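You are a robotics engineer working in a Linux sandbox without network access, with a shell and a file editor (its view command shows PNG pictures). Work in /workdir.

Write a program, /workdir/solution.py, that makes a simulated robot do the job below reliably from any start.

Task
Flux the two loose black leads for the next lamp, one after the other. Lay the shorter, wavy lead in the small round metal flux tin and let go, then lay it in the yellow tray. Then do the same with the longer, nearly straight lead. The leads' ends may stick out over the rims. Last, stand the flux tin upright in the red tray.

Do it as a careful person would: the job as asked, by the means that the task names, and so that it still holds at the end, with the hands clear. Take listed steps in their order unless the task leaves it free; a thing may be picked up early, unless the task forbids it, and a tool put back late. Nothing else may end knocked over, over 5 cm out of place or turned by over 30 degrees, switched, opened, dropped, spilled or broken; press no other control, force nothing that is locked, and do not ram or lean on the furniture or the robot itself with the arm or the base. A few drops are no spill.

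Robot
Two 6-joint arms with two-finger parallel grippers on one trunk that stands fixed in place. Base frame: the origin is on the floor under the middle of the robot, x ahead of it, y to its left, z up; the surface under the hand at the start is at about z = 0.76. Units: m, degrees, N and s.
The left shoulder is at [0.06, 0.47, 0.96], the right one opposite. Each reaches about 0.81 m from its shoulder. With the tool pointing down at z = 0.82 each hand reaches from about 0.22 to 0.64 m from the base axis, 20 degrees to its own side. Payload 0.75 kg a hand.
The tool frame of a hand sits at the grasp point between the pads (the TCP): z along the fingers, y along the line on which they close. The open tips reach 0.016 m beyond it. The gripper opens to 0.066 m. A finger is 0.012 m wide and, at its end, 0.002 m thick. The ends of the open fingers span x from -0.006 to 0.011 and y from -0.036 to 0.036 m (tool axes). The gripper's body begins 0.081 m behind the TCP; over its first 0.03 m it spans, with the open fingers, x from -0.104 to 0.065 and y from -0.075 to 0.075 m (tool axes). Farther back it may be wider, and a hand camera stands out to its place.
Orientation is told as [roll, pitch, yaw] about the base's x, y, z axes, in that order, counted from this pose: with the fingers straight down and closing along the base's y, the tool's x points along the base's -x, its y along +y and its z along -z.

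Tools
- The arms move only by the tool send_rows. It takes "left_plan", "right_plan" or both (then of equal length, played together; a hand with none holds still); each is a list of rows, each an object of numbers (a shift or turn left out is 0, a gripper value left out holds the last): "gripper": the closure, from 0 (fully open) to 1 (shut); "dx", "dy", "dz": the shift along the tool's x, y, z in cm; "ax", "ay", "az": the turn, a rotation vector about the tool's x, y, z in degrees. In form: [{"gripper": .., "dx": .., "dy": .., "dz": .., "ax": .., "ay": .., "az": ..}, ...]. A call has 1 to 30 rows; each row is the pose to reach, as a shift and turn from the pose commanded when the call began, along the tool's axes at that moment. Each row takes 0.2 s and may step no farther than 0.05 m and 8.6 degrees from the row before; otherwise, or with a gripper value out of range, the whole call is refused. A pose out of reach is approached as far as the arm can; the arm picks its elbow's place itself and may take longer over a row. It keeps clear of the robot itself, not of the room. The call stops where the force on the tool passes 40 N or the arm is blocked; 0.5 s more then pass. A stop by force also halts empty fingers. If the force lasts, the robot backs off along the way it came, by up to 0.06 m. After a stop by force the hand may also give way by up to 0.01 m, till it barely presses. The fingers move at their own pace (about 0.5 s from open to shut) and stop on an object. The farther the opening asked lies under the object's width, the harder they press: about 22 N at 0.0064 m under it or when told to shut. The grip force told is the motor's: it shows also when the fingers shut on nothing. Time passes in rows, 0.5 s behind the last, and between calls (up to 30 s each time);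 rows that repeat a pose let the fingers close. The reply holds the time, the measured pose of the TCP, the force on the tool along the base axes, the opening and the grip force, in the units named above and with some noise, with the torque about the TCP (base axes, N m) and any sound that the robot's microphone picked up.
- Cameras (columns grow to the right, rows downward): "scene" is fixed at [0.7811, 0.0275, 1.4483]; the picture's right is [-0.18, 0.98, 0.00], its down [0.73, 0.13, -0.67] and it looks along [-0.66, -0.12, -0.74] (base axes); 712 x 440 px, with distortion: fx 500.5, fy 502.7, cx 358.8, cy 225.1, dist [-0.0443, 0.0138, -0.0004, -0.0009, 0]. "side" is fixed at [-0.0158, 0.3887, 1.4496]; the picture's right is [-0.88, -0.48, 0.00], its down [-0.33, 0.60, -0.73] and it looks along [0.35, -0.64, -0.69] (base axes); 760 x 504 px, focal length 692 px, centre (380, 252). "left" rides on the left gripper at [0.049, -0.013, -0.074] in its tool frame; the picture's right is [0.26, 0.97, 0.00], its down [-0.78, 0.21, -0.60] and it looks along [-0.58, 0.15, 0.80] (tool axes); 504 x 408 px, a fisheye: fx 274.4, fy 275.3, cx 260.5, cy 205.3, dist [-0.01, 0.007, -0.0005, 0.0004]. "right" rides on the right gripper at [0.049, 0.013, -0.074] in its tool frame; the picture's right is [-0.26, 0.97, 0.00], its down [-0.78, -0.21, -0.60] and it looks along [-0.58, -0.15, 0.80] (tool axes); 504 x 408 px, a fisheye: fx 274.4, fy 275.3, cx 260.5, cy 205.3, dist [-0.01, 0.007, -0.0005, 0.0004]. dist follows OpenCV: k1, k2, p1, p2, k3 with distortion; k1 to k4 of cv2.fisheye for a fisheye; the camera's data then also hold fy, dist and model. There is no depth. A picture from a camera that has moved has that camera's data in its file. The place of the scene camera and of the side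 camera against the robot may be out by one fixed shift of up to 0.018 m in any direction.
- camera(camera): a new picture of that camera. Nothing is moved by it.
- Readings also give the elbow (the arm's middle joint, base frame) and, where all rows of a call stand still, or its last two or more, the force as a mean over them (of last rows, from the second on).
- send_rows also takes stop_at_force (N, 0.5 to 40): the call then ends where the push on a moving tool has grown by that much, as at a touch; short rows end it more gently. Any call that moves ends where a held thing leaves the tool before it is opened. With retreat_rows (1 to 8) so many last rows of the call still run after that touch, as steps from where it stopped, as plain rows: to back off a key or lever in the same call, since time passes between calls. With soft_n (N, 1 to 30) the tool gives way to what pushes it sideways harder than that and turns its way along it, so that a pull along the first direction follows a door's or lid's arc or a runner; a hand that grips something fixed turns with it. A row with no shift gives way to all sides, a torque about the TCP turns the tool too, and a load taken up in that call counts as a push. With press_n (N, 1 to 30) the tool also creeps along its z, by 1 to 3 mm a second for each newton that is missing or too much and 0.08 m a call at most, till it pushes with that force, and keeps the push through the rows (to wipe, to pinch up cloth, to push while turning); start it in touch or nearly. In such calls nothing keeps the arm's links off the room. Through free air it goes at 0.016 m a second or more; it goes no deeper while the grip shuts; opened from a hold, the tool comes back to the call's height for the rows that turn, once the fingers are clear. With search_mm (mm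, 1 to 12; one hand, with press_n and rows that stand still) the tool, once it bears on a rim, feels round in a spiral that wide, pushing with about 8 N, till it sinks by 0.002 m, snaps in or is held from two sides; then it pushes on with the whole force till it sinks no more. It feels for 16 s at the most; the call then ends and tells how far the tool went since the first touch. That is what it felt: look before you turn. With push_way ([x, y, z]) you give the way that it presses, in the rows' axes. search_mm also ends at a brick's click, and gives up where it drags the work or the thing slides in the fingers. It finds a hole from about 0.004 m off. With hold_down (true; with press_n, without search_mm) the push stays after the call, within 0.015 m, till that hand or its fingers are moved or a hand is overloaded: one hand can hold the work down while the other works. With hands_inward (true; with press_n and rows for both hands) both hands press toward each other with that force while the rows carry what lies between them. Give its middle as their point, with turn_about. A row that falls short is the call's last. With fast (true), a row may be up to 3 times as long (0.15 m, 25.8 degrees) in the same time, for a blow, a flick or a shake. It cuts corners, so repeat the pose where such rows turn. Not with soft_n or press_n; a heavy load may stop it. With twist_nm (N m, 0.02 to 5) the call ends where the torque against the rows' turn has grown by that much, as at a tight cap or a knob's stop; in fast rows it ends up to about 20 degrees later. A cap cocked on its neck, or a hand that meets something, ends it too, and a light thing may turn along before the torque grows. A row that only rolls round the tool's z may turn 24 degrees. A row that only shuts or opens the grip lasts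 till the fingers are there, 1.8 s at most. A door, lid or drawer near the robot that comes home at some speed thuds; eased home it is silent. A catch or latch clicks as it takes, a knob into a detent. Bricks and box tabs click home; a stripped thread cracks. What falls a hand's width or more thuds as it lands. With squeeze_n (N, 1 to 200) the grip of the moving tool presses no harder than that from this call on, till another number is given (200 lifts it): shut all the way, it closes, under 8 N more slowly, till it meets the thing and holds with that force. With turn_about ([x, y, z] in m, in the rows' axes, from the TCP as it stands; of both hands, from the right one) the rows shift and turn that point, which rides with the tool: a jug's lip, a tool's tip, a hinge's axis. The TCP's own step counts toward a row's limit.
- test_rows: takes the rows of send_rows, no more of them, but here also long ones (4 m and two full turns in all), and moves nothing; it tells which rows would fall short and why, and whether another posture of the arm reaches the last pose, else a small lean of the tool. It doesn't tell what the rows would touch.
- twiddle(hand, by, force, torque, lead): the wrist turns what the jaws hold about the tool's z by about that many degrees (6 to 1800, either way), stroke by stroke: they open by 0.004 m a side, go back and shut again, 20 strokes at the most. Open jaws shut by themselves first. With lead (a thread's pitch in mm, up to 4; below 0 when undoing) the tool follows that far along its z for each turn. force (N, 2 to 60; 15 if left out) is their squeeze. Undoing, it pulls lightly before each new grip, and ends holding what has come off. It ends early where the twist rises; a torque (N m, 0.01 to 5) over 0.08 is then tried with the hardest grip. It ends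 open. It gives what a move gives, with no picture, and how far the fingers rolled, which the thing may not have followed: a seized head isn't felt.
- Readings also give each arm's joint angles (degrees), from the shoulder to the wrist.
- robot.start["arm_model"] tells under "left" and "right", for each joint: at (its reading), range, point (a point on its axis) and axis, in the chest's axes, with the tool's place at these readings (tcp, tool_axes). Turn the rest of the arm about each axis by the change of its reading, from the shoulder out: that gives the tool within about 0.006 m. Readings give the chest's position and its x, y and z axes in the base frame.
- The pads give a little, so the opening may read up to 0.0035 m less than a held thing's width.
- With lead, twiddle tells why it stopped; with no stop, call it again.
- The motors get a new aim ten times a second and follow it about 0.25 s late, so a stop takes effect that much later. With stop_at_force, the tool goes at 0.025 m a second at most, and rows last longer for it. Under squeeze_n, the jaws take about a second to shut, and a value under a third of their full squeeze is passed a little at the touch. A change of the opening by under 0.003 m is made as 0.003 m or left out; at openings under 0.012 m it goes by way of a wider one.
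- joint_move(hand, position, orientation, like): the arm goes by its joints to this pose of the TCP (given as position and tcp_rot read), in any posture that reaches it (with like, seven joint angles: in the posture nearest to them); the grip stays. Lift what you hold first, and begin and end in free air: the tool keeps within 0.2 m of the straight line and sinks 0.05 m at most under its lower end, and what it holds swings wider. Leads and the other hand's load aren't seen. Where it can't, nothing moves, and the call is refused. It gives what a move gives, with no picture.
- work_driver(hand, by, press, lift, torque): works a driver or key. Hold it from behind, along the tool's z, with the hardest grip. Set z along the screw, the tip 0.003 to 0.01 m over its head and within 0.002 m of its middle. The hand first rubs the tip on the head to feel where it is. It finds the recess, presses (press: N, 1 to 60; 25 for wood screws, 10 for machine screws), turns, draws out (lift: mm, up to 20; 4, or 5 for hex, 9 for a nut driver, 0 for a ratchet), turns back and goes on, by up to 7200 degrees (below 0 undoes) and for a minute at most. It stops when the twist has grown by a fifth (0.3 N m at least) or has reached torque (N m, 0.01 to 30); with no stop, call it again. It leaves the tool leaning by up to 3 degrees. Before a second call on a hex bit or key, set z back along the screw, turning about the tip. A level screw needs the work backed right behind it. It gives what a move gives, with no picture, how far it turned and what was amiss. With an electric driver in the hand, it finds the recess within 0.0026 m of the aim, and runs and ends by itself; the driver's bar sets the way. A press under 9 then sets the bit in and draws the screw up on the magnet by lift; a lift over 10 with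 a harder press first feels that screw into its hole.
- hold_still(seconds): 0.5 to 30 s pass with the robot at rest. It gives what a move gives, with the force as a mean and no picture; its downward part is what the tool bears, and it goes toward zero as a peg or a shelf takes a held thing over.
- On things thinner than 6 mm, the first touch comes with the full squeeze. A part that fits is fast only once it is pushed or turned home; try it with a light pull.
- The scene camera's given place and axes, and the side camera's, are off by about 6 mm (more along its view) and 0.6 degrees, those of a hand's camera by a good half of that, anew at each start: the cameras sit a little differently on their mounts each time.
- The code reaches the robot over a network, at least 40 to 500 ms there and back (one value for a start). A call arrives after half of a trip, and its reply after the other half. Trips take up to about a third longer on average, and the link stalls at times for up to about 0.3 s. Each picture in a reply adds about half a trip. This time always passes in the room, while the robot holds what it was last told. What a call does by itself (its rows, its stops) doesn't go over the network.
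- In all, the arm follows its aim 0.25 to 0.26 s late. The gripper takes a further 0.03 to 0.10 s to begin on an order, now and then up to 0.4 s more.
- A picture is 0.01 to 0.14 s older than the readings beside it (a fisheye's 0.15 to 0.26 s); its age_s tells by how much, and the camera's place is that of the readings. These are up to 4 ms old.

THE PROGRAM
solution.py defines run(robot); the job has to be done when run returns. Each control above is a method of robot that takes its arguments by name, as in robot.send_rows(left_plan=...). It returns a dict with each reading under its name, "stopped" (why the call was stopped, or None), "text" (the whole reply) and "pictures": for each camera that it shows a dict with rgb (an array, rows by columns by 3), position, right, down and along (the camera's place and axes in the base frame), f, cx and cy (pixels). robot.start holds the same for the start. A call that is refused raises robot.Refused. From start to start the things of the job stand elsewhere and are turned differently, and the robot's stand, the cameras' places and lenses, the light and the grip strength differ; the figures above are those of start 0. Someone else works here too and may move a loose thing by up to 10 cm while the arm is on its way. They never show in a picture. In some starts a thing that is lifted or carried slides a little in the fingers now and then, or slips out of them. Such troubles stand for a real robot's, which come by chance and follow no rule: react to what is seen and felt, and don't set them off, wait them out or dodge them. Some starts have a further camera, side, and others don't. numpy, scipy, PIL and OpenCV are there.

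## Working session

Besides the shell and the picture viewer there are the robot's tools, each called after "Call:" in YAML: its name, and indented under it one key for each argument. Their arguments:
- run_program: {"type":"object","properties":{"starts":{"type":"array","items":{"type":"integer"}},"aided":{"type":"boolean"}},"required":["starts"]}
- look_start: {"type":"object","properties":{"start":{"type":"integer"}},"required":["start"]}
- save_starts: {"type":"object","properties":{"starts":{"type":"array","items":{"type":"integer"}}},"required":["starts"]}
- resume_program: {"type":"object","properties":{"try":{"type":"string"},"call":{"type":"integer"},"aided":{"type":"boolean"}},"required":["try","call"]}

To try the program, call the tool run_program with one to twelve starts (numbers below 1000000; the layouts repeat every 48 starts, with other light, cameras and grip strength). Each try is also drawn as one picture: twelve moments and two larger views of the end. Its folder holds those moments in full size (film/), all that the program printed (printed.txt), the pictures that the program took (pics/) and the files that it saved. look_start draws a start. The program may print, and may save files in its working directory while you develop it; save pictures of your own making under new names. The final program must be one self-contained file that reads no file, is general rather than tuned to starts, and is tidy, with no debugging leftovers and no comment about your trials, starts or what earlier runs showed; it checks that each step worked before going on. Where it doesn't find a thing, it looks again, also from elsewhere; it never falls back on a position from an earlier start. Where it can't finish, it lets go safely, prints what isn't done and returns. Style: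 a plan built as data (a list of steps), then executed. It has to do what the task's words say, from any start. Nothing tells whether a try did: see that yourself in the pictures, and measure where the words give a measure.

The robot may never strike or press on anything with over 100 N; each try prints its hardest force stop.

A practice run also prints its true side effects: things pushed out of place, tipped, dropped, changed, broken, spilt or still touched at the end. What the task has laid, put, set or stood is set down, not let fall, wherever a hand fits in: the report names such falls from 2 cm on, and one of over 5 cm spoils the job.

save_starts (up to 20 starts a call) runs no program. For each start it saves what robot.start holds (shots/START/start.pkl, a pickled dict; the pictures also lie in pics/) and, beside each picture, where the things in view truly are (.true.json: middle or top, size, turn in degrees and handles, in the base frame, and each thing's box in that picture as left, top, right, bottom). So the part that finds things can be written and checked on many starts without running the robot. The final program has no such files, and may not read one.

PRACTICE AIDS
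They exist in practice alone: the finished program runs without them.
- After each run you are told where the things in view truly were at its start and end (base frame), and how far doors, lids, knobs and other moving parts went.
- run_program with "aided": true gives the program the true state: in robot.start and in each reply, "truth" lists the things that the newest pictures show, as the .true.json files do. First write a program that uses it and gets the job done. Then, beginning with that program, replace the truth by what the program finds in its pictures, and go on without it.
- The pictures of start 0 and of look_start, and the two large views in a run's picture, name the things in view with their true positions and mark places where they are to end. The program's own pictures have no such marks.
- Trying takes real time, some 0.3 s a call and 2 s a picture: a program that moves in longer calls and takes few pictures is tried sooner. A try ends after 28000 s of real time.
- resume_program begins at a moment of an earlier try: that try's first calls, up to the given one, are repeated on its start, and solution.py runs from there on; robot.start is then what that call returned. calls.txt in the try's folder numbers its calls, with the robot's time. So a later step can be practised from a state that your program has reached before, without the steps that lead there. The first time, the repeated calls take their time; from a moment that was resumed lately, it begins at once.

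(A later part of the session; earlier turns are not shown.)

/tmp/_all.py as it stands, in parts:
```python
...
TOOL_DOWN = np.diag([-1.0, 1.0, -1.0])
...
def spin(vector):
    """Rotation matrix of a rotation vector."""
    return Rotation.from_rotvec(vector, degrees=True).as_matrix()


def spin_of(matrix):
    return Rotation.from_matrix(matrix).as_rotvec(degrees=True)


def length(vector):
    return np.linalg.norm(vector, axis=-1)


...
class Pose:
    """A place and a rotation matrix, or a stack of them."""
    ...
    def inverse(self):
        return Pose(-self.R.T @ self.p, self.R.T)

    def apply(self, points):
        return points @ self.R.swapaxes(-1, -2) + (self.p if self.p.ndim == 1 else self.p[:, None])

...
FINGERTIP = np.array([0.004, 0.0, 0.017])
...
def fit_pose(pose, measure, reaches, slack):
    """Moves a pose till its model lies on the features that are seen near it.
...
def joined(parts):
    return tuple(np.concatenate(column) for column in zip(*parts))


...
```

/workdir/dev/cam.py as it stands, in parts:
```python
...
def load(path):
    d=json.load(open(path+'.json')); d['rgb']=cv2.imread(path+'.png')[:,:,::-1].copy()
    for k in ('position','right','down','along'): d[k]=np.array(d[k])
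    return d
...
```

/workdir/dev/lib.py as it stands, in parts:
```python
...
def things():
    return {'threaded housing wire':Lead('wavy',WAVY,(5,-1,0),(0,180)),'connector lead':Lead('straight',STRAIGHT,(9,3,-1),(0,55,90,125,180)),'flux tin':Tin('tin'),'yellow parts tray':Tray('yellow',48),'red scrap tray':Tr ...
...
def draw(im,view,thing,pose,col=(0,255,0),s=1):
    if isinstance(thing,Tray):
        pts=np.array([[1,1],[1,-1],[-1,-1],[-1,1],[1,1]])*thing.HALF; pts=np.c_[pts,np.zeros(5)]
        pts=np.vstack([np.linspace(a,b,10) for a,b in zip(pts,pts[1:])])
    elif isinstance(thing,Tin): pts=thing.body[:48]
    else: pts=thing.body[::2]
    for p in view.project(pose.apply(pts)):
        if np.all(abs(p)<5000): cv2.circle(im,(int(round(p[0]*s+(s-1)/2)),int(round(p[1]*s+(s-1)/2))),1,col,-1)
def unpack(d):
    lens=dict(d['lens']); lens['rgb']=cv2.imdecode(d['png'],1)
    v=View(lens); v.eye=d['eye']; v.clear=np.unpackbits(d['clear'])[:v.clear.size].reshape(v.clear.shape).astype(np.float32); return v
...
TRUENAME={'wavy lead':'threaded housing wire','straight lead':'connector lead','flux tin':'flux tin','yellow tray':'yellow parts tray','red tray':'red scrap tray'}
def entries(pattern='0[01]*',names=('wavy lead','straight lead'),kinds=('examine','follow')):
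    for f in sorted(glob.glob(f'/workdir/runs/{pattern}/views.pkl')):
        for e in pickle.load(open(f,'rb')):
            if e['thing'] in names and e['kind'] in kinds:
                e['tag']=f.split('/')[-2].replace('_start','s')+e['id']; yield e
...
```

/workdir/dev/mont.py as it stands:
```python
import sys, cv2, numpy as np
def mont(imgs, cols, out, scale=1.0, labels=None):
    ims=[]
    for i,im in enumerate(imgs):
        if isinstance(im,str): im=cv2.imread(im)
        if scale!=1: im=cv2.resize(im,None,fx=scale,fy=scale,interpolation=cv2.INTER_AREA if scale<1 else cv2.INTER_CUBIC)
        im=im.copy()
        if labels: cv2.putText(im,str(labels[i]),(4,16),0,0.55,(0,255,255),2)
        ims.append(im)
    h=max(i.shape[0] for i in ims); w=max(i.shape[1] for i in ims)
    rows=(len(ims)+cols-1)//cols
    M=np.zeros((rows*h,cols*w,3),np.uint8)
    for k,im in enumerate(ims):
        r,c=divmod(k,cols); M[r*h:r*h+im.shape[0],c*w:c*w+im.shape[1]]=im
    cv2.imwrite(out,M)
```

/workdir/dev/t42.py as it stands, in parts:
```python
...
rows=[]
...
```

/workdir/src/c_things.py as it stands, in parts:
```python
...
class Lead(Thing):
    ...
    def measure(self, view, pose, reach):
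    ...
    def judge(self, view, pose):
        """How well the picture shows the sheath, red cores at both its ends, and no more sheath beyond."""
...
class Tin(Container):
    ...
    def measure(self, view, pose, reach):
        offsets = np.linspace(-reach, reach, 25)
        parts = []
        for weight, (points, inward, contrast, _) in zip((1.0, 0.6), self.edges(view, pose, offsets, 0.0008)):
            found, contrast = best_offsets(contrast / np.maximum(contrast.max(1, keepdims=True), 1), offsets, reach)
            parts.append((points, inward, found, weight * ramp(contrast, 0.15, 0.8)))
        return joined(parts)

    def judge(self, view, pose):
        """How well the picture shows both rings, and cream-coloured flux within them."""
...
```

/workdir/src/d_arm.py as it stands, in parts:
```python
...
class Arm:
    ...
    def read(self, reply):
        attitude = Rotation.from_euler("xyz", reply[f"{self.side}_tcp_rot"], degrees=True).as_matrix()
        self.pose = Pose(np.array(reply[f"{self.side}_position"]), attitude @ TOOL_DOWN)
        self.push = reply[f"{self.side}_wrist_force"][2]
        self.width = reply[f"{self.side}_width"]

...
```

```bash
cd /workdir/dev; cat > t44.py <<'EOF'
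from lib import *
for pat in ('024_start57','016_start24','024_start58','024_start99'):
  for e in entries(pat,names=('yellow tray','red tray','flux tin'),kinds=('follow',)):
    v=unpack(e['views'][0]); L=v.lens
    A=np.array([L['right'],L['down'],L['along']]).T
    for side,B,off in (('l',np.array([[0.26,0.97,0],[-0.78,0.21,-0.6],[-0.58,0.15,0.8]]).T,[0.049,-0.013,-0.074]),('r',np.array([[-0.26,0.97,0],[-0.78,-0.21,-0.6],[-0.58,-0.15,0.8]]).T,[0.049,0.013,-0.074])):
        R=A@np.linalg.inv(B); p=np.array(L['position'])-R@off
        print(e['tag'],e['thing'],side,(p*1000).round(0),Rotation.from_matrix(R@TOOL_DOWN).as_euler('xyz',degrees=True).round(0),end=' | ')
    print()
EOF
python t44.py; grep " lay " ../runs/024_start57/log.txt ../runs/016_start24/log.txt | cut -c1-150;  cat ../src/b_view.py | head -60
```

```text
024s57v07 flux tin l [351. -22. 835.] [-9. 11. 29.] | 024s57v07 flux tin r [351. -23. 835.] [-2. 14. 60.] | 
024s57v11 yellow tray l [417. 131. 833.] [ 1.  2. 58.] | 024s57v11 yellow tray r [418. 130. 833.] [ 2.  1. 88.] | 
024s57v15 flux tin l [332. -30. 847.] [ 1. -2. 59.] | 024s57v15 flux tin r [332. -30. 847.] [-1. -2. 89.] | 
024s57v20 yellow tray l [409.  80. 861.] [ -0.   1. -70.] | 024s57v20 yellow tray r [408.  80. 861.] [  0.   1. -40.] | 
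024s57v39 yellow tray l [393.  77. 831.] [   0.  -10. -140.] | 024s57v39 yellow tray r [393.  77. 831.] [  -5.   -9. -110.] | 
024s57v43 flux tin l [334. -77. 825.] [  7.   4. -14.] | 024s57v43 flux tin r [334. -78. 825.] [ 8.  0. 15.] | 
024s57v44 red tray l [ 486. -111.  836.] [  7.   4. -39.] | 024s57v44 red tray r [ 486. -112.  836.] [  8.   0. -10.] | 
016s24v05 flux tin l [347. -17. 835.] [-12.   1.  31.] | 016s24v05 flux tin r [347. -17. 835.] [-10.   7.  61.] | 
016s24v09 yellow tray l [454. 116. 828.] [ 1.  4. 88.] | 016s24v09 yellow tray r [455. 116. 828.] [  3.   3. 118.] | 
016s24v16 flux tin l [342. -27. 848.] [ 2. -3. 21.] | 016s24v16 flux tin r [343. -27. 848.] [-1. -4. 50.] | 
016s24v20 yellow tray l [500.  37. 843.] [ -0. -15. -50.] | 016s24v20 yellow tray r [499.  36. 843.] [ -8. -13. -19.] | 
016s24v24 yellow tray l [498.  50. 838.] [ -0. -12. -41.] | 016s24v24 yellow tray r [498.  49. 838.] [ -6. -10. -11.] | 
016s24v27 flux tin l [314. -12. 829.] [-7. -4. 16.] | 016s24v27 flux tin r [314. -12. 829.] [-8.  0. 45.] | 
016s24v30 flux tin l [294. -19. 830.] [-7. -4. 23.] | 016s24v30 flux tin r [294. -20. 830.] [-8. -0. 53.] | 
016s24v31 red tray l [ 482. -107.  836.] [-6. -4. 20.] | 016s24v31 red tray r [ 482. -108.  836.] [-7.  0. 50.] | 
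024s58v06 flux tin l [397. -23. 847.] [ 2. -1. -8.] | 024s58v06 flux tin r [397. -23. 847.] [ 1. -2. 22.] | 
024s58v11 yellow tray l [485.  78. 829.] [ -3. -11. -18.] | 024s58v11 yellow tray r [485.  77. 829.] [-8. -8. 12.] | 
024s58v16 flux tin l [404. -42. 843.] [ 11.   4. -79.] | 024s58v16 flux tin r [403. -42. 843.] [ 12.  -2. -50.] | 
024s58v21 yellow tray l [460.  83. 865.] [  0.   1. -40.] | 024s58v21 yellow tray r [460.  82. 865.] [  0.   1. -10.] | 
024s58v25 flux tin l [403. -38. 829.] [ 7.  4. -7.] | 024s58v25 flux tin r [403. -38. 829.] [ 8. -0. 23.] | 
024s58v26 red tray l [ 513. -132.  830.] [  7.   4. -69.] | 024s58v26 red tray r [ 513. -132.  830.] [  8.   1. -40.] | 
024s99v06 flux tin l [ 433. -131.  838.] [  1.  -2. -59.] | 024s99v06 flux tin r [ 432. -131.  838.] [ -1.  -2. -29.] | 
024s99v10 yellow tray l [470.  50. 823.] [ 18. -20.   1.] | 024s99v10 yellow tray r [470.  49. 823.] [  5. -26.  33.] | 
024s99v14 flux tin l [415. -92. 842.] [ 1. -2. 30.] | 024s99v14 flux tin r [416. -93. 842.] [-0. -2. 60.] | 
024s99v18 yellow tray l [390.  76. 845.] [-19. -14. 118.] | 024s99v18 yellow tray r [390.  77. 846.] [-23.  -3. 146.] | 
024s99v21 flux tin l [ 377. -143.  825.] [ -6.  -4. 105.] | 024s99v21 flux tin r [ 377. -143.  825.] [ -8.   0. 135.] | 
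024s99v22 red tray l [ 460. -137.  836.] [ -7.  -4. 110.] | 024s99v22 red tray r [ 461. -136.  836.] [ -8.   0. 140.] | 
../runs/024_start57/log.txt:[ 39  86.1]  lay cost 24.9 (327,-43,800.0) rpy[-9. 11. 29.] open 0.022 thing (327,-57,788.0) rpy[   8.   -0. -170.] width 
../runs/024_start57/log.txt:[ 69 136.3]  lay cost 11.9 (408,106,783.0) rpy[ 1.  2. 60.] open 0.022 thing (413,97,774.7) rpy[  15.    9. -138.] width 0
../runs/024_start57/log.txt:[108 202.9]  lay cost 23.5 (328,-50,800.2) rpy[ 0. -2. 89.] open 0.022 thing (324,-45,786.0) rpy[  0.   0. -90.] width 0.0
../runs/024_start57/log.txt:[143 272.9]  lay cost 21.5 (399,109,801.2) rpy[  0.   1. -70.] open 0.022 thing (397,110,786.7) rpy[ 77.  11. -70.] width 
../runs/024_start57/log.txt:[227 430.6]  lay cost 15.9 (416,98,783.4) rpy[   0.   -9. -140.] open 0.022 thing (392,77,781.5) rpy[ -90.  -11. -140.] wi
../runs/024_start57/log.txt:[258 489.4]  lay cost 19.9 (457,-107,791.9) rpy[  8.  -0. -12.] open 0.022 thing (460,-76,786.0) rpy[  0.  -0. -27.] width
../runs/016_start24/log.txt:[ 33  73.6]  lay cost 22.0 (324,-31,801.9) rpy[-12.   1.  32.] open 0.022 thing (326,-44,787.2) rpy[   5.   -0. -170.] wid
../runs/016_start24/log.txt:[ 59 118.9]  lay cost 13.1 (459,89,782.9) rpy[ 1.  3. 86.] open 0.022 thing (467,87,778.0) rpy[  30.    9. -112.] width 0.
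../runs/016_start24/log.txt:[126 236.1]  lay cost 20.8 (317,-45,800.8) rpy[-0. -3. 51.] open 0.022 thing (320,-48,786.0) rpy[-0.  0. 50.] width 0.0029
../runs/016_start24/log.txt:[159 299.9]  lay cost 15.6 (476,70,785.1) rpy[ -0. -16. -42.] open 0.022 thing (479,64,780.1) rpy[-110.   11.  138.] width
../runs/016_start24/log.txt:[184 341.8]  lay cost 22.5 (478,70,789.7) rpy[  0. -12. -41.] open 0.022 thing (445,97,785.7) rpy[102. -11. 140.] width 0.
../runs/016_start24/log.txt:[233 423.1]  lay cost 19.8 (465,-131,791.9) rpy[-8. -0. 50.] open 0.022 thing (486,-154,786.0) rpy[-0.  0. -3.] width 0.00

# ---------------------------------------------------------------- pictures

# A finger's outline in the tool frame, y counted outward from its pad: down the outer edge, across the tip, up
# the inner edge. With the further corners it encloses the whole finger.
FINGER_OUTLINE = np.array([[16.0, 20.6, -20.9], [9.1, 0.2, 18.9], [-0.8, -0.3, 17.0], [-27.0, 7.2, -51.5]]) / 1000
FINGER_CORNERS = np.array([[27, 4, -38], [28, 28, -38], [26, 30, -52], [20, 32, -70], [20, 3, -70], [-29, 4, -70],
                           [-30, 32, -70]]) / 1000
FINGERTIP = np.array([0.004, 0.0, 0.017])


def on_finger(points, side, opening):
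    """Places points of the finger model on one finger (side -1 or 1), in the tool frame."""
    return (points + [0.0, opening / 2, 0.0]) * [1, side, 1]


class View:
    """A picture that tells the colour seen at points in space."""

    def __init__(self, picture):
        self.lens = picture
        self.eye = np.array(picture["position"], float)
        u, _, v = np.linalg.svd(np.array([picture["right"], picture["down"], picture["along"]], float))
        self.axes = u @ v
        self.rgb = cv2.GaussianBlur(np.asarray(picture["rgb"], np.float32), (0, 0), 0.6)
        self.clear = np.ones(self.rgb.shape[:2], np.float32)
        self.fisheye = picture.get("model") == "fisheye"
        if self.fisheye:
            rows, columns = np.indices(self.clear.shape)
            self.clear[np.hypot(columns - picture["cx"], rows - picture["cy"]) > picture["f"]] = 0

    def project(self, points):
        x, y, z = np.moveaxis((points - self.eye) @ self.axes.T, -1, 0)
        k = self.lens.get("dist", np.zeros(5))
        if self.fisheye:
            radius = np.hypot(x, y) + 1e-12
            angle = np.arctan2(radius, z)
            scale = angle * np.polyval([k[3], k[2], k[1], k[0], 1.0], angle ** 2) / radius
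            u, v = x * scale, y * scale
        else:
            x, y = (np.clip(c / np.maximum(z, 1e-6), -1.5, 1.5) for c in (x, y))
            r2 = x * x + y * y
            scale = np.polyval([k[4], k[1], k[0], 1.0], r2)
            u = x * scale + 2 * k[2] * x * y + k[3] * (r2 + 2 * x * x)
            v = y * scale + 2 * k[3] * x * y + k[2] * (r2 + 2 * y * y)
        f = self.lens["f"]
        return np.stack([u * f + self.lens["cx"], v * self.lens.get("fy", f) + self.lens["cy"]], -1)

    def colours(self, points):
        """The colours at a grid of points, and which of these points the picture shows."""
        pixels = self.project(points).astype(np.float32)
        return (cv2.remap(self.rgb, pixels, None, cv2.INTER_LINEAR, borderMode=cv2.BORDER_REPLICATE),
                cv2.remap(self.clear, pixels, None, cv2.INTER_LINEAR) > 0.99)

    def pixel_size(self, point):
        return length(point - self.eye) / self.lens["f"]

    def onto(self, points, height):
        """Where the rays to the points meet a level plane."""
        rays = points - self.eye
```

```bash
cd /workdir/dev; cat > t45.py <<'EOF'
from lib import *
import collections
D=collections.defaultdict(list)
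for f in sorted(glob.glob('/workdir/runs/0[12]*/views.pkl')):
    tag=f.split('/')[-2]
    if not '017'<=tag[:3]<='024': continue
    for e in pickle.load(open(f,'rb')):
        if e['kind']!='follow' or e['thing'] in ('wavy lead','straight lead'): continue
        for n in ('threaded housing wire','connector lead','flux tin'):
            t=e['truth'].get(n)
            if t and t['centre'][2]>0.800 and t.get('foot_top_z'):
                D[n,e['thing']].append((round(t['foot_top_z'][0]*1000),round(t['foot_top_z'][1]*1000),tag+e['id']))
for k,v in D.items():
    v.sort(); lo=np.array([x[0] for x in v])
    print(k,len(v),'lowest percentiles',np.percentile(lo,[0,5,25,50,75,95,100]),'extent',np.percentile([x[1]-x[0] for x in v],[5,50,95]))
    print('   ',v[:6])
EOF
python t45.py
```

```text
('threaded housing wire', 'flux tin') 65 lowest percentiles [793.  796.  805.  808.  811.  819.6 823. ] extent [15.2 20.  46.8]
    [(793, 846, '017_start21v06'), (795, 837, '020_start69v06'), (795, 845, '017_start10v06'), (796, 844, '019_start58v06'), (796, 846, '024_start58v06'), (799, 830, '021_start70v07')]
('threaded housing wire', 'yellow tray') 66 lowest percentiles [787.   791.25 798.   804.   811.75 818.   826.  ] extent [23.   34.5  60.75]
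    [(787, 857, '017_start15v19'), (791, 844, '020_start70v11'), (791, 850, '017_start12v11'), (791, 856, '023_start49v11'), (792, 852, '017_start12v12'), (793, 849, '019_start61v11')]
('connector lead', 'flux tin') 65 lowest percentiles [781.  812.2 817.  820.  822.  827.  835. ] extent [14. 18. 28.]
    [(781, 845, '020_start71v15'), (811, 835, '017_start15v24'), (811, 836, '017_start21v15'), (812, 836, '017_start15v23'), (813, 834, '024_start57v15'), (814, 839, '020_start67v16')]
('connector lead', 'yellow tray') 73 lowest percentiles [791.  801.  810.  816.  820.  826.8 830. ] extent [23.6 38.  49.8]
    [(791, 831, '017_start10v22'), (794, 836, '017_start10v21'), (795, 869, '024_start58v21'), (801, 845, '024_start99v18'), (801, 865, '024_start15v20'), (803, 849, '019_start58v27')]
('flux tin', 'red tray') 69 lowest percentiles [792.  795.4 799.  804.  807.  811.  815. ] extent [25. 28. 31.]
    [(792, 822, '021_start49v38'), (793, 825, '024_start15v26'), (793, 826, '024_start15v25'), (795, 826, '020_start75v24'), (796, 824, '019_start60v34'), (796, 826, '017_start28v40')]
```

```bash
cd /workdir/dev; cat > t46.py <<'EOF'
from lib import *
import collections
for pat in ('024_start57','016_start24','019_start57'):
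  for e in entries(pat,names=('yellow tray','flux tin'),kinds=('follow',)):
    t=e['truth'].get('connector lead')
    if t and t['centre'][2]>0.8: print(e['tag'],e['thing'],t)
D=collections.defaultdict(list)
for f in sorted(glob.glob('/workdir/runs/0[12]*/views.pkl')):
    tag=f.split('/')[-2]
    if not '017'<=tag[:3]<='024': continue
    E=pickle.load(open(f,'rb'))
    for i,e in enumerate(E):
        if e['kind']!='follow' or 'tray' not in e['thing']: continue
        for n in ('threaded housing wire','connector lead','flux tin'):
            t=e['truth'].get(n)
            if t and t['centre'][2]>0.800:
                nxt=[x['truth'][n]['centre'][2] for x in E[i+1:] if x['kind']=='examine' and n in x['truth'] and TRUENAME[x['thing']]==n]
                if nxt: D[n].append((t['centre'][2]*1000,(t['centre'][2]-nxt[0])*1000,nxt[0]*1000))
for k,v in D.items():
    v=np.array(v); print(k,len(v))
    for j,nm in enumerate(('held centre','drop','laid centre')): print('   ',nm,np.percentile(v[:,j],[0,5,25,50,75,95,100]).round(0))
EOF
python t46.py
```

```text
024s57v15 flux tin {'name': 'connector lead', 'centre': [0.328, -0.032, 0.824], 'size': [0.177, 0.048, 0.007], 'yaw': 103.0, 'tilt': 0, 'foot_top_z': [0.813, 0.834]}
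024s57v20 yellow tray {'name': 'connector lead', 'centre': [0.408, 0.084, 0.83], 'size': [0.177, 0.048, 0.007], 'yaw': 122.0, 'tilt': 0, 'foot_top_z': [0.805, 0.856]}
016s24v16 flux tin {'name': 'connector lead', 'centre': [0.349, -0.021, 0.829], 'size': [0.177, 0.048, 0.007], 'yaw': -113.0, 'tilt': 0, 'foot_top_z': [0.819, 0.839]}
016s24v20 yellow tray {'name': 'connector lead', 'centre': [0.507, 0.031, 0.814], 'size': [0.177, 0.048, 0.007], 'yaw': -39.0, 'tilt': 0, 'foot_top_z': [0.789, 0.838]}
016s24v24 yellow tray {'name': 'connector lead', 'centre': [0.473, 0.078, 0.809], 'size': [0.177, 0.048, 0.007], 'yaw': -29.0, 'tilt': 0, 'foot_top_z': [0.782, 0.835]}
019s57v28 flux tin {'name': 'connector lead', 'centre': [0.329, -0.025, 0.827], 'size': [0.177, 0.048, 0.007], 'yaw': 104.0, 'tilt': 0, 'foot_top_z': [0.818, 0.836]}
019s57v33 yellow tray {'name': 'connector lead', 'centre': [0.391, 0.082, 0.837], 'size': [0.177, 0.048, 0.007], 'yaw': 51.0, 'tilt': 0, 'foot_top_z': [0.816, 0.858]}
threaded housing wire 66
    held centre [812. 814. 821. 823. 828. 832. 836.]
    drop [33. 36. 48. 51. 54. 58. 61.]
    laid centre [769. 769. 769. 770. 779. 781. 781.]
connector lead 73
    held centre [811. 822. 829. 835. 840. 844. 849.]
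    drop [31. 35. 44. 53. 59. 66. 71.]
    laid centre [778. 778. 780. 782. 784. 788. 790.]
flux tin 69
    held centre [807. 810. 814. 817. 820. 824. 828.]
    drop [32. 35. 39. 42. 45. 49. 53.]
    laid centre [775. 775. 775. 775. 775. 775. 775.]
```

```bash
cd /workdir/dev; sed -n 60,192p ../src/b_view.py
```

```text
        rays = points - self.eye
        return self.eye + rays * ((height - self.eye[2]) / rays[..., 2:])

    def across(self, points, tangents):
        """Directions across a curve, as the camera sees it."""
        return unit(np.cross(tangents, points - self.eye))

    def profiles(self, points, directions, offsets):
        return self.colours(points[:, None] + directions[:, None] * np.asarray(offsets)[:, None])

    def hide(self, corners):
        """Marks what lies behind a convex body as not shown."""
        points = ((corners[:, None] + corners) / 2).reshape(-1, 3)
        hull = cv2.convexHull(self.project(points).round().astype(np.int32))
        cv2.fillConvexPoly(self.clear, hull, 0)
        cv2.polylines(self.clear, [hull], True, 0, 5)


class Plan:
    """A view laid out from above on a level plane, over a box of places and a margin round it."""

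    def __init__(self, view, box, height, cell, margin):
        self.cell, self.height = cell, height
        self.margin = int(np.ceil(margin / cell))
        self.low = np.array(box[0], float)
        self.size = np.ceil((np.array(box[1]) - self.low) / cell).astype(int)
        x, y = np.meshgrid(*(self.low[i] + cell * np.arange(-self.margin, self.size[i] + self.margin)
                             for i in (0, 1)), indexing="ij")
        self.rgb, self.seen = view.colours(np.dstack([x, y, np.full_like(x, height)]))
        self.middle = self.place(self.size / 2)

    def place(self, index):
        return np.append(self.low + self.cell * np.asarray(index), self.height)

    def inner(self, layer, shift=(0, 0)):
        """The part of a layer that lies over the box, shifted by whole cells."""
        i, j = self.margin + shift[0], self.margin + shift[1]
        return layer[i:i + self.size[0], j:j + self.size[1]]

    def total(self, layers, offsets):
        """For every place in the box, the sum of the layers' values, each at its offset from that place."""
        shifts = np.clip(np.round(offsets[:, :2] / self.cell), -self.margin, self.margin).astype(int)
        result = np.zeros(self.size, np.float32)
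        for layer, shift in zip(layers, shifts):
            result += self.inner(layer, shift)
        return result

    def lines(self, channel, flank, count):
        """For each of some directions: the channel along a short line, and along its two flanks."""
        for angle in np.arange(count) * np.pi / count:
            along = np.array([np.sin(angle), np.cos(angle)])
            kernel = np.zeros((9, 9), np.float32)
            cv2.line(kernel, *(np.round(4 + s * 2.4 * along).astype(int).tolist() for s in (-1, 1)), 1.0)
            line = cv2.filter2D(channel, -1, kernel / kernel.sum())
            shift = np.array([along[1], -along[0]]) * flank / self.cell
            yield line, *(cv2.warpAffine(line, np.c_[np.eye(2), s * shift], line.shape[1::-1],
                                         borderMode=cv2.BORDER_REPLICATE) for s in (-1, 1))


def direction_index(tangents, count):
    return np.round(np.arctan2(tangents[:, 1], tangents[:, 0]) * count / np.pi).astype(int) % count


def peak(scores):
    index = np.unravel_index(scores.argmax(), scores.shape)
    return float(scores[index]), index


def best_offsets(strength, offsets, reach):
    """For each profile: the offset of its strongest feature within reach, and that feature's strength."""
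    best = (strength * (1 - 0.4 * (offsets / reach) ** 2) - (abs(offsets) > reach)).argmax(1)
    return offsets[best], strength[np.arange(len(best)), best]


def fit_pose(pose, measure, reaches, slack):
    """Moves a pose till its model lies on the features that are seen near it.

    measure(pose, reach) gives model points, directions, the features' offsets along these, and weights.
    slack: how far the pose may well shift along, and turn about, the base axes.
    """
    stiffness = np.diag(0.001 / np.r_[slack[:3], np.radians(slack[3:])])
    total = np.zeros(6)
    for reach in reaches:
        points, directions, offsets, weights = measure(pose, reach)
        rows = np.hstack([directions, np.cross(points - pose.p, directions)])
        step = np.zeros(6)
        for scale in (1.0, 0.5, 0.25):
            w = weights / np.sqrt(1 + ((rows @ step - offsets) / (scale * reach)) ** 2)
            step = np.linalg.lstsq(np.vstack([rows * w[:, None], stiffness]),
                                   np.r_[offsets * w, -stiffness @ total], rcond=None)[0]
        total += step
        pose = Pose(pose.p + step[:3], spin(np.degrees(step[3:])) @ pose.R)
    return pose


def joined(parts):
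    return tuple(np.concatenate(column) for column in zip(*parts))


def camera_shift(picture, tool, opening):
    """How far a hand's camera sits from its stated place (tool axes), judged by the fingers' outline.

    With it comes the share of that outline which stands out from the background, for the less distinct finger.
    """
    view = View(picture)
    pieces = [(0, np.linspace(0.35, 0.95, 12)), (1, np.linspace(0.25, 0.75, 4)), (2, np.linspace(0.03, 0.5, 12))]
    edge = np.diff(FINGER_OUTLINE, axis=0)
    outline = np.vstack([FINGER_OUTLINE[i] + np.outer(part, edge[i]) for i, part in pieces])
    ahead = outline + np.vstack([np.outer(np.ones_like(part), edge[i]) for i, part in pieces])
    points, onward = (tool.apply(np.vstack([on_finger(c, side, opening) for side in (-1, 1)])) - tool.p
                      for c in (outline, ahead))
    tangents = (onward - points) * np.repeat([1, -1], len(outline))[:, None]

    def rise(pose, offsets, half):
        at = pose.apply(points)
        outward = view.across(at, tangents)
        inside, outside = (np.log(view.profiles(at, outward, offsets + s * half)[0].max(-1) + 20) for s in (-1, 1))
        return at, outward, outside - inside

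    def measure(pose, reach):
        offsets = np.linspace(-reach, reach, 41)
        at, outward, strength = rise(pose, offsets, 0.0005)
        found, strength = best_offsets(strength, offsets, reach)
        return at, outward, found, 3 * ramp(strength, 0.1, 0.4)

    steps = np.arange(-0.009, 0.0091, 0.0015)
    guesses = [Pose(tool.p + np.array(shift) @ view.axes, np.eye(3))
               for shift in product(steps, steps, steps[::2] - 0.004)]
    guess = max(guesses, key=lambda pose: np.clip(rise(pose, np.zeros(1), 0.0013)[2], -1, 1).mean())
    fitted = fit_pose(guess, measure, (0.003, 0.002, 0.0015, 0.001), (0.005,) * 3 + (0.01,) * 3)
    clarity = ramp(rise(fitted, np.zeros(1), 0.0007)[2], 0.1, 0.4).reshape(2, -1).mean(1).min()
    return tool.R.T @ (tool.p - fitted.p), clarity
```

```bash
cd /workdir/dev; cat > held.py <<'EOF'
from lib import *
import re
CAM={'left':(np.array([[0.26,0.97,0],[-0.78,0.21,-0.6],[-0.58,0.15,0.8]]).T,[0.049,-0.013,-0.074]),'right':(np.array([[-0.26,0.97,0],[-0.78,-0.21,-0.6],[-0.58,-0.15,0.8]]).T,[0.049,0.013,-0.074])}
def parse(s):
    m=re.findall(r'\(([-\d.]+),([-\d.]+),([-\d.]+)\) rpy\[([^\]]*)\]',s)
    return [Pose(np.array(list(map(float,x[:3])))/1000,Rotation.from_euler('xyz',list(map(float,x[3].split())),degrees=True).as_matrix()) for x in m]
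def held(pattern):
    for f in sorted(glob.glob(f'/workdir/runs/{pattern}/views.pkl')):
        E={e['id']:e for e in pickle.load(open(f,'rb'))}
        lines=open(f.replace('views.pkl','log.txt')).read().split('\n')
        thing=side=None
        for i,l in enumerate(lines):
            m=re.search(r'STEP the (.*) into',l)
            if m: thing=m[1]
            m=re.search(r' take (left|right)',l)
            if m: side=m[1]; took=l
            m=re.search(r'(v\d+) follow (flux tin|yellow tray|red tray)',l)
            if m and 'lead' in thing and ' lay ' in lines[i+1]:
                tool,th=parse(lines[i+1]); tool=Pose(tool.p,tool.R@TOOL_DOWN); hold=tool.inverse()@th
                e=E[m[1]]; v=unpack(e['views'][0]); L=v.lens
                A=np.array([L['right'],L['down'],L['along']]).T; B,off=CAM[side]
                u,_,w=np.linalg.svd(A@np.linalg.inv(B)); R=u@w
                at=Pose(np.array(L['position'])-R@off,R)
                yield dict(tag=f.split('/')[-2].replace('_start','s')+m[1],thing=thing,target=m[2],side=side,view=v,tool=at,hold=hold,truth=e['truth'].get(TRUENAME[thing]),e=e,took=took)
EOF
cat > t47.py <<'EOF'
from held import *
T=things()
ims=[];rows=[]
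for h in held(sys.argv[1]):
    th=T[TRUENAME[h['thing']]]; v=h['view']; tool=h['tool']; pred=tool@h['hold']
    tip=tool.apply(FINGERTIP); pin=pred.apply(th.body); pin=pin[length(pin-tip).argmin()]
    c=[]
    for a in range(-24,25,6):
        Rr=spin(a*tool.R[:,1]); g=Pose(pin+Rr@(pred.p-pin),Rr@pred.R)
        def meas(at,reach):
            b=at.apply(th.body); j=length(pred.apply(th.body)-tip).argmin()
            return joined([th.measure(v,at,reach),(np.tile(b[j],(3,1)),np.eye(3),pin-b[j],np.full(3,1.5))])
        p=fit_pose(g,meas,(0.006,0.005,0.004,0.003,0.002,0.002),(0.01,0.01,0.01,12,12,12))
        c.append((th.judge(v,p),p))
    (q,s),p=max(c,key=lambda x:x[0][0])
    d=tool.R.T@spin_of(p.R@pred.R.T)
    lowp=pred.apply(th.body)[:,2].min(); low=p.apply(th.body)[:,2].min()
    rows.append((h['thing'],h['target'],q,d,lowp,low))
    lab=f"{h['tag']} q{q:.2f} s{s:.2f} d{d.round(0)} low {lowp*1000:.0f}>{low*1000:.0f} T{h['truth']['foot_top_z'][0]*1000:.0f}"
    if abs(d[1])>6 or q<0.7: print(h['thing'],h['target'],lab)
    im=np.ascontiguousarray(np.asarray(v.lens['rgb'])[:,:,::-1]); draw(im,v,th,pred,(255,0,0)); draw(im,v,th,p); cv2.putText(im,lab,(2,14),0,0.42,(0,255,255),1)
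    ims.append((abs(d[1]),im))
for k in sorted({r[:2] for r in rows}):
    R=[r for r in rows if r[:2]==k]
    print(k,len(R),'pitch',np.percentile([r[3][1] for r in R],[0,5,25,50,75,95,100]).round(0),'low',(1000*np.percentile([r[5] for r in R],[0,5,25,50,75,95,100])).round(0),'q',np.percentile([r[2] for r in R],[0,25,50]).round(2))
ims.sort(key=lambda x:-x[0]); ims=[i for _,i in ims[:6]+ims[-2:]]
cv2.imwrite('m.png',cv2.resize(np.vstack([np.hstack(ims[:4]),np.hstack(ims[4:8])]),None,fx=0.85,fy=0.85,interpolation=cv2.INTER_AREA))
EOF
python t47.py '02[0-4]*'
```

```text
wavy lead flux tin 020s65v07 q0.88 s0.38 d[  2. -18.   3.] low 821>809 T814
wavy lead yellow tray 020s65v11 q0.76 s0.41 d[  6. -23.  -1.] low 819>792 T798
straight lead flux tin 020s65v15 q0.76 s0.36 d[ -1. -20.  -1.] low 833>809 T817
straight lead yellow tray 020s65v21 q0.76 s0.36 d[ -3. -24.   1.] low 826>795 T824
wavy lead flux tin 020s66v07 q0.76 s0.38 d[ -7. -19.  -1.] low 820>809 T812
wavy lead yellow tray 020s66v12 q0.76 s0.34 d[  2. -10.   1.] low 818>823 T816
straight lead flux tin 020s66v17 q0.76 s0.33 d[  2. -24.  -2.] low 830>797 T824
straight lead yellow tray 020s66v22 q0.76 s0.39 d[  0. -23.   2.] low 827>826 T820
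wavy lead flux tin 020s67v06 q0.85 s0.38 d[  2. -14.   4.] low 815>809 T801
wavy lead yellow tray 020s67v12 q0.88 s0.41 d[  7. -21.   6.] low 819>814 T796
straight lead flux tin 020s67v17 q0.74 s0.33 d[0. 9. 3.] low 832>816 T815
straight lead yellow tray 020s67v23 q0.76 s0.36 d[  2. -26.   1.] low 824>821 T805
wavy lead flux tin 020s68v07 q0.88 s0.41 d[ -1. -11.   2.] low 821>812 T811
straight lead flux tin 020s68v16 q0.76 s0.33 d[  1. -16.   1.] low 830>808 T817
straight lead yellow tray 020s68v22 q0.76 s0.42 d[ -1. -23.   4.] low 829>796 T818
wavy lead flux tin 020s69v06 q0.76 s0.44 d[  4. -22.   5.] low 815>804 T795
straight lead flux tin 020s69v14 q0.76 s0.33 d[ -1. -12.   1.] low 830>814 T821
straight lead yellow tray 020s69v18 q0.76 s0.42 d[ -2. -25.  -1.] low 827>828 T830
wavy lead yellow tray 020s70v11 q0.25 s0.09 d[ -1. -22.  -2.] low 834>838 T791
straight lead flux tin 020s70v15 q0.76 s0.42 d[  0. -24.  -3.] low 828>795 T819
straight lead yellow tray 020s70v21 q0.76 s0.39 d[ -3. -24.   3.] low 825>792 T807
wavy lead flux tin 020s71v06 q0.76 s0.47 d[  3. -24.  -4.] low 821>797 T818
wavy lead yellow tray 020s71v11 q0.76 s0.41 d[  6. -21.  -1.] low 820>795 T818
straight lead flux tin 020s71v15 q0.25 s0.09 d[ -0. -25.   5.] low 840>824 T781
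straight lead yellow tray 020s71v20 q0.76 s0.33 d[-1. -7.  2.] low 818>808 T804
wavy lead flux tin 020s72v07 q0.76 s0.44 d[  5. -16.  -2.] low 819>808 T810
wavy lead yellow tray 020s72v12 q0.76 s0.41 d[  9. -19.  -1.] low 820>797 T803
straight lead flux tin 020s72v16 q0.76 s0.42 d[  2. -23.  -0.] low 832>797 T823
straight lead yellow tray 020s72v22 q0.76 s0.42 d[ -0. -23.   3.] low 829>795 T826
wavy lead flux tin 020s73v06 q0.76 s0.38 d[ 3. -8.  0.] low 817>813 T809
wavy lead yellow tray 020s73v10 q0.76 s0.34 d[  5. -21.  -6.] low 821>811 T809
straight lead flux tin 020s73v14 q0.76 s0.36 d[ -0. -23.  -2.] low 830>800 T821
straight lead yellow tray 020s73v19 q0.76 s0.33 d[  0. -16.  -6.] low 825>837 T819
wavy lead flux tin 020s74v07 q0.88 s0.38 d[  2. -11.   1.] low 820>813 T811
wavy lead yellow tray 020s74v11 q0.88 s0.41 d[  1. -13.  -5.] low 816>824 T815
straight lead flux tin 020s74v16 q0.88 s0.24 d[ -0. -24.  -1.] low 837>811 T820
straight lead yellow tray 020s74v21 q0.76 s0.39 d[ -2. -12.  -1.] low 827>839 T817
wavy lead flux tin 020s75v06 q0.76 s0.44 d[ -3. -22.  -4.] low 819>802 T809
wavy lead yellow tray 020s75v10 q0.76 s0.38 d[  1. -21.  -2.] low 816>825 T815
straight lead flux tin 020s75v14 q0.76 s0.33 d[  3. -23.  -2.] low 833>803 T822
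straight lead yellow tray 020s75v19 q0.76 s0.33 d[  0. -24.   1.] low 834>829 T830
wavy lead flux tin 020s77v07 q0.75 s0.22 d[ -1. -20.  -4.] low 824>820 T820
wavy lead yellow tray 020s77v11 q0.76 s0.38 d[  7. -16.  -3.] low 819>827 T815
straight lead flux tin 020s77v15 q0.76 s0.33 d[  0. -23.  -4.] low 830>799 T820
straight lead yellow tray 020s77v20 q0.76 s0.39 d[ -3. -35.   5.] low 832>816 T812
wavy lead flux tin 021s49v07 q0.76 s0.47 d[ 10. -27. -12.] low 815>784 T803
wavy lead yellow tray 021s49v21 q0.00 s0.03 d[ 1. -6.  2.] low 838>843 T799
straight lead flux tin 021s49v25 q0.76 s0.52 d[  3. -25.  -5.] low 832>787 T819
straight lead yellow tray 021s49v34 q0.76 s0.39 d[ -2. -32.  -3.] low 837>823 T822
wavy lead flux tin 021s51v06 q0.76 s0.38 d[-14.  20.   6.] low 817>791 T805
wavy lead yellow tray 021s51v10 q0.76 s0.34 d[  6. -19.  -3.] low 811>797 T811
straight lead flux tin 021s51v14 q0.76 s0.42 d[  0. -24.  -2.] low 829>796 T818
straight lead yellow tray 021s51v18 q0.76 s0.39 d[  4. -23.  -3.] low 828>800 T814
wavy lead flux tin 021s70v07 q0.88 s0.47 d[-7. -7. -3.] low 817>814 T799
wavy lead yellow tray 021s70v11 q0.76 s0.44 d[  6. -19.  -2.] low 814>805 T796
straight lead flux tin 021s70v15 q0.88 s0.27 d[  0. -23.   0.] low 834>808 T827
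straight lead yellow tray 021s70v20 q0.76 s0.42 d[  0. -23.   7.] low 823>822 T810
wavy lead flux tin 021s73v06 q0.76 s0.38 d[  2. -12.  -3.] low 820>814 T812
wavy lead yellow tray 021s73v10 q0.76 s0.34 d[ 10. -23.  -1.] low 813>799 T805
straight lead flux tin 021s73v14 q0.76 s0.36 d[ -0. -23.  -2.] low 830>801 T821
straight lead yellow tray 021s73v18 q0.76 s0.33 d[  0. -18.   0.] low 826>808 T806
wavy lead yellow tray 021s78v11 q0.88 s0.44 d[ 17. -34.  12.] low 819>794 T810
straight lead flux tin 021s78v15 q0.76 s0.33 d[ 1. 13.  4.] low 828>808 T828
straight lead yellow tray 021s78v20 q0.76 s0.36 d[ -1. -12.   1.] low 829>846 T822
wavy lead flux tin 021s79v06 q0.76 s0.41 d[  7. -27.  -3.] low 816>788 T807
wavy lead yellow tray 021s79v10 q0.76 s0.38 d[ 12. -20.  -7.] low 811>797 T807
straight lead flux tin 021s79v14 q0.76 s0.33 d[  3. -12.  -1.] low 831>840 T826
straight lead yellow tray 021s79v18 q0.76 s0.42 d[  0. -12.   1.] low 832>816 T825
wavy lead flux tin 021s80v06 q0.76 s0.62 d[ -4. -16.  -4.] low 824>822 T823
wavy lead yellow tray 021s80v10 q0.76 s0.38 d[  5. -19.   3.] low 821>817 T798
straight lead flux tin 021s80v14 q0.76 s0.33 d[  3. -10.  -2.] low 832>846 T827
straight lead yellow tray 021s80v18 q0.76 s0.36 d[  2. -11.  -3.] low 821>806 T819
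wavy lead flux tin 021s81v07 q0.76 s0.44 d[ -0. -31.  -5.] low 821>794 T808
wavy lead yellow tray 021s81v11 q0.88 s0.38 d[ 14. -17.  -0.] low 820>799 T805
straight lead flux tin 021s81v16 q0.76 s0.36 d[ -1. -20.  -1.] low 831>805 T817
straight lead yellow tray 021s81v21 q0.76 s0.42 d[ -1. -35.   2.] low 826>807 T817
wavy lead flux tin 023s100v07 q0.76 s0.41 d[ -5. -22.  -1.] low 818>800 T809
straight lead flux tin 023s100v16 q0.76 s0.36 d[-3. -8.  2.] low 834>825 T820
straight lead yellow tray 023s100v21 q0.76 s0.39 d[ -3. -31.   2.] low 827>817 T813
wavy lead flux tin 023s102v06 q0.76 s0.38 d[-8. 22. 14.] low 818>793 T808
wavy lead yellow tray 023s102v10 q0.88 s0.41 d[ -3. -13.  -4.] low 819>807 T818
straight lead flux tin 023s102v14 q0.76 s0.42 d[  0. -19.   0.] low 831>805 T818
straight lead yellow tray 023s102v18 q0.76 s0.48 d[  3. -23.  -5.] low 831>793 T826
wavy lead flux tin 023s103v06 q0.76 s0.41 d[  6. -11.  -2.] low 822>815 T811
wavy lead yellow tray 023s103v10 q0.76 s0.44 d[ -0. -23.  -0.] low 823>796 T800
straight lead flux tin 023s103v14 q0.76 s0.42 d[  0. -24.  -2.] low 825>792 T815
straight lead yellow tray 023s103v19 q0.76 s0.33 d[ -3. -13.  -0.] low 825>809 T815
wavy lead flux tin 023s15v07 q0.88 s0.44 d[ -5. -20.   0.] low 817>802 T807
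wavy lead yellow tray 023s15v11 q0.76 s0.41 d[  9. -25.  -1.] low 819>819 T820
wavy lead flux tin 023s49v07 q0.76 s0.38 d[ -5. -19.  -6.] low 814>801 T808
wavy lead yellow tray 023s49v11 q0.76 s0.41 d[  2. -14.  -3.] low 820>803 T791
straight lead flux tin 023s49v15 q0.76 s0.45 d[  2. -23.  -2.] low 837>794 T835
straight lead yellow tray 023s49v19 q0.76 s0.39 d[  1. -24.   1.] low 830>798 T819
wavy lead flux tin 023s96v06 q0.88 s0.41 d[  3. -15.  -1.] low 819>809 T807
wavy lead yellow tray 023s96v10 q0.88 s0.41 d[  2. -18.  -2.] low 818>797 T801
straight lead flux tin 023s96v14 q0.76 s0.36 d[-1. -9.  0.] low 834>825 T822
straight lead yellow tray 023s96v19 q0.76 s0.39 d[ -0. -12.   0.] low 827>842 T816
wavy lead flux tin 023s97v06 q0.88 s0.41 d[  2. -19.  -3.] low 817>805 T807
wavy lead yellow tray 023s97v10 q-0.24 s0.00 d[ -0. -24.   0.] low 824>819 T816
straight lead flux tin 023s97v14 q0.76 s0.48 d[  0. -21.  -3.] low 836>798 T822
straight lead yellow tray 023s97v18 q0.76 s0.42 d[ -1. -34.   0.] low 829>814 T818
wavy lead flux tin 023s98v07 q0.76 s0.41 d[  6. -14.  -3.] low 821>811 T807
wavy lead yellow tray 023s98v11 q0.84 s0.38 d[  3. -22.   5.] low 817>793 T797
straight lead flux tin 023s98v15 q0.76 s0.39 d[ 1. -7. -0.] low 835>847 T827
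straight lead yellow tray 023s98v20 q0.76 s0.33 d[ -1. -12.  -1.] low 830>844 T823
wavy lead yellow tray 024s101v11 q0.76 s0.41 d[  7. -14.   1.] low 819>813 T799
straight lead flux tin 024s101v15 q0.76 s0.36 d[ -1. -18.  -0.] low 830>809 T816
straight lead yellow tray 024s101v20 q0.76 s0.36 d[ -3. -23.   2.] low 825>821 T814
wavy lead flux tin 024s104v07 q0.88 s0.47 d[ -3. -11.   0.] low 817>812 T809
wavy lead yellow tray 024s104v11 q0.76 s0.44 d[ 10. -19.   3.] low 815>804 T804
straight lead flux tin 024s104v16 q0.76 s0.36 d[  0. -14.  -4.] low 833>815 T817
straight lead yellow tray 024s104v21 q0.76 s0.36 d[ -3. -23.   3.] low 831>828 T825
wavy lead yellow tray 024s105v11 q0.76 s0.41 d[  7. -14.  -1.] low 819>803 T804
straight lead yellow tray 024s105v20 q0.76 s0.39 d[ -2. -24.   0.] low 825>822 T816
wavy lead flux tin 024s15v07 q0.88 s0.44 d[ -1. -23.   1.] low 819>802 T809
wavy lead yellow tray 024s15v11 q-0.24 s0.00 d[  0. -24.  -0.] low 823>817 T812
straight lead flux tin 024s15v15 q0.76 s0.36 d[-2. -6.  1.] low 831>826 T819
straight lead yellow tray 024s15v20 q0.76 s0.36 d[ -3. -30.   4.] low 826>817 T801
wavy lead flux tin 024s57v07 q0.76 s0.44 d[ -2. -13.  -1.] low 820>814 T811
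wavy lead yellow tray 024s57v11 q0.76 s0.41 d[  5. -15.  -0.] low 819>802 T802
straight lead flux tin 024s57v15 q0.76 s0.36 d[-1. -9.  1.] low 832>821 T813
straight lead yellow tray 024s57v20 q0.76 s0.36 d[ -2. -24.   1.] low 826>824 T805
straight lead yellow tray 024s57v39 q0.58 s0.18 d[ -1. -24.   3.] low 815>794 T760
wavy lead flux tin 024s58v06 q0.10 s0.06 d[ -5.   3. -13.] low 833>833 T796
wavy lead yellow tray 024s58v11 q0.76 s0.44 d[  5. -20.   3.] low 817>807 T805
straight lead flux tin 024s58v16 q0.76 s0.45 d[  0. -23.  -3.] low 827>792 T818
straight lead yellow tray 024s58v21 q0.76 s0.39 d[ -1. -23.   5.] low 831>830 T795
wavy lead flux tin 024s63v07 q0.76 s0.41 d[  1. -13.  -1.] low 821>811 T810
wavy lead yellow tray 024s63v11 q-0.24 s0.00 d[  0. -24.   0.] low 821>813 T813
straight lead yellow tray 024s63v20 q0.76 s0.39 d[  1. -30.   5.] low 826>816 T811
wavy lead flux tin 024s99v06 q0.88 s0.41 d[  2. -21.  -2.] low 821>805 T809
wavy lead yellow tray 024s99v10 q0.76 s0.44 d[ 21. -45.   1.] low 808>763 T808
straight lead flux tin 024s99v14 q0.76 s0.48 d[  0. -23.  -1.] low 826>792 T815
straight lead yellow tray 024s99v18 q0.76 s0.45 d[  3. -22.   1.] low 825>793 T801
('straight lead', 'flux tin') 35 pitch [-25. -24. -23. -20. -10.   7.  13.] low [787. 792. 798. 808. 822. 842. 847.] q [0.25 0.76 0.76]
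('straight lead', 'yellow tray') 36 pitch [-35. -34. -24. -23. -17. -12.  -7.] low [792. 793. 804. 817. 826. 842. 846.] q [0.58 0.76 0.76]
('wavy lead', 'flux tin') 36 pitch [-31. -27. -21. -14. -10.   7.  22.] low [784. 790. 802. 809. 814. 821. 833.] q [0.1  0.76 0.76]
('wavy lead', 'yellow tray') 36 pitch [-45. -27. -22. -19. -14.  -1.   4.] low [763. 793. 797. 807. 818. 830. 843.] q [-0.24  0.76  0.76]
```

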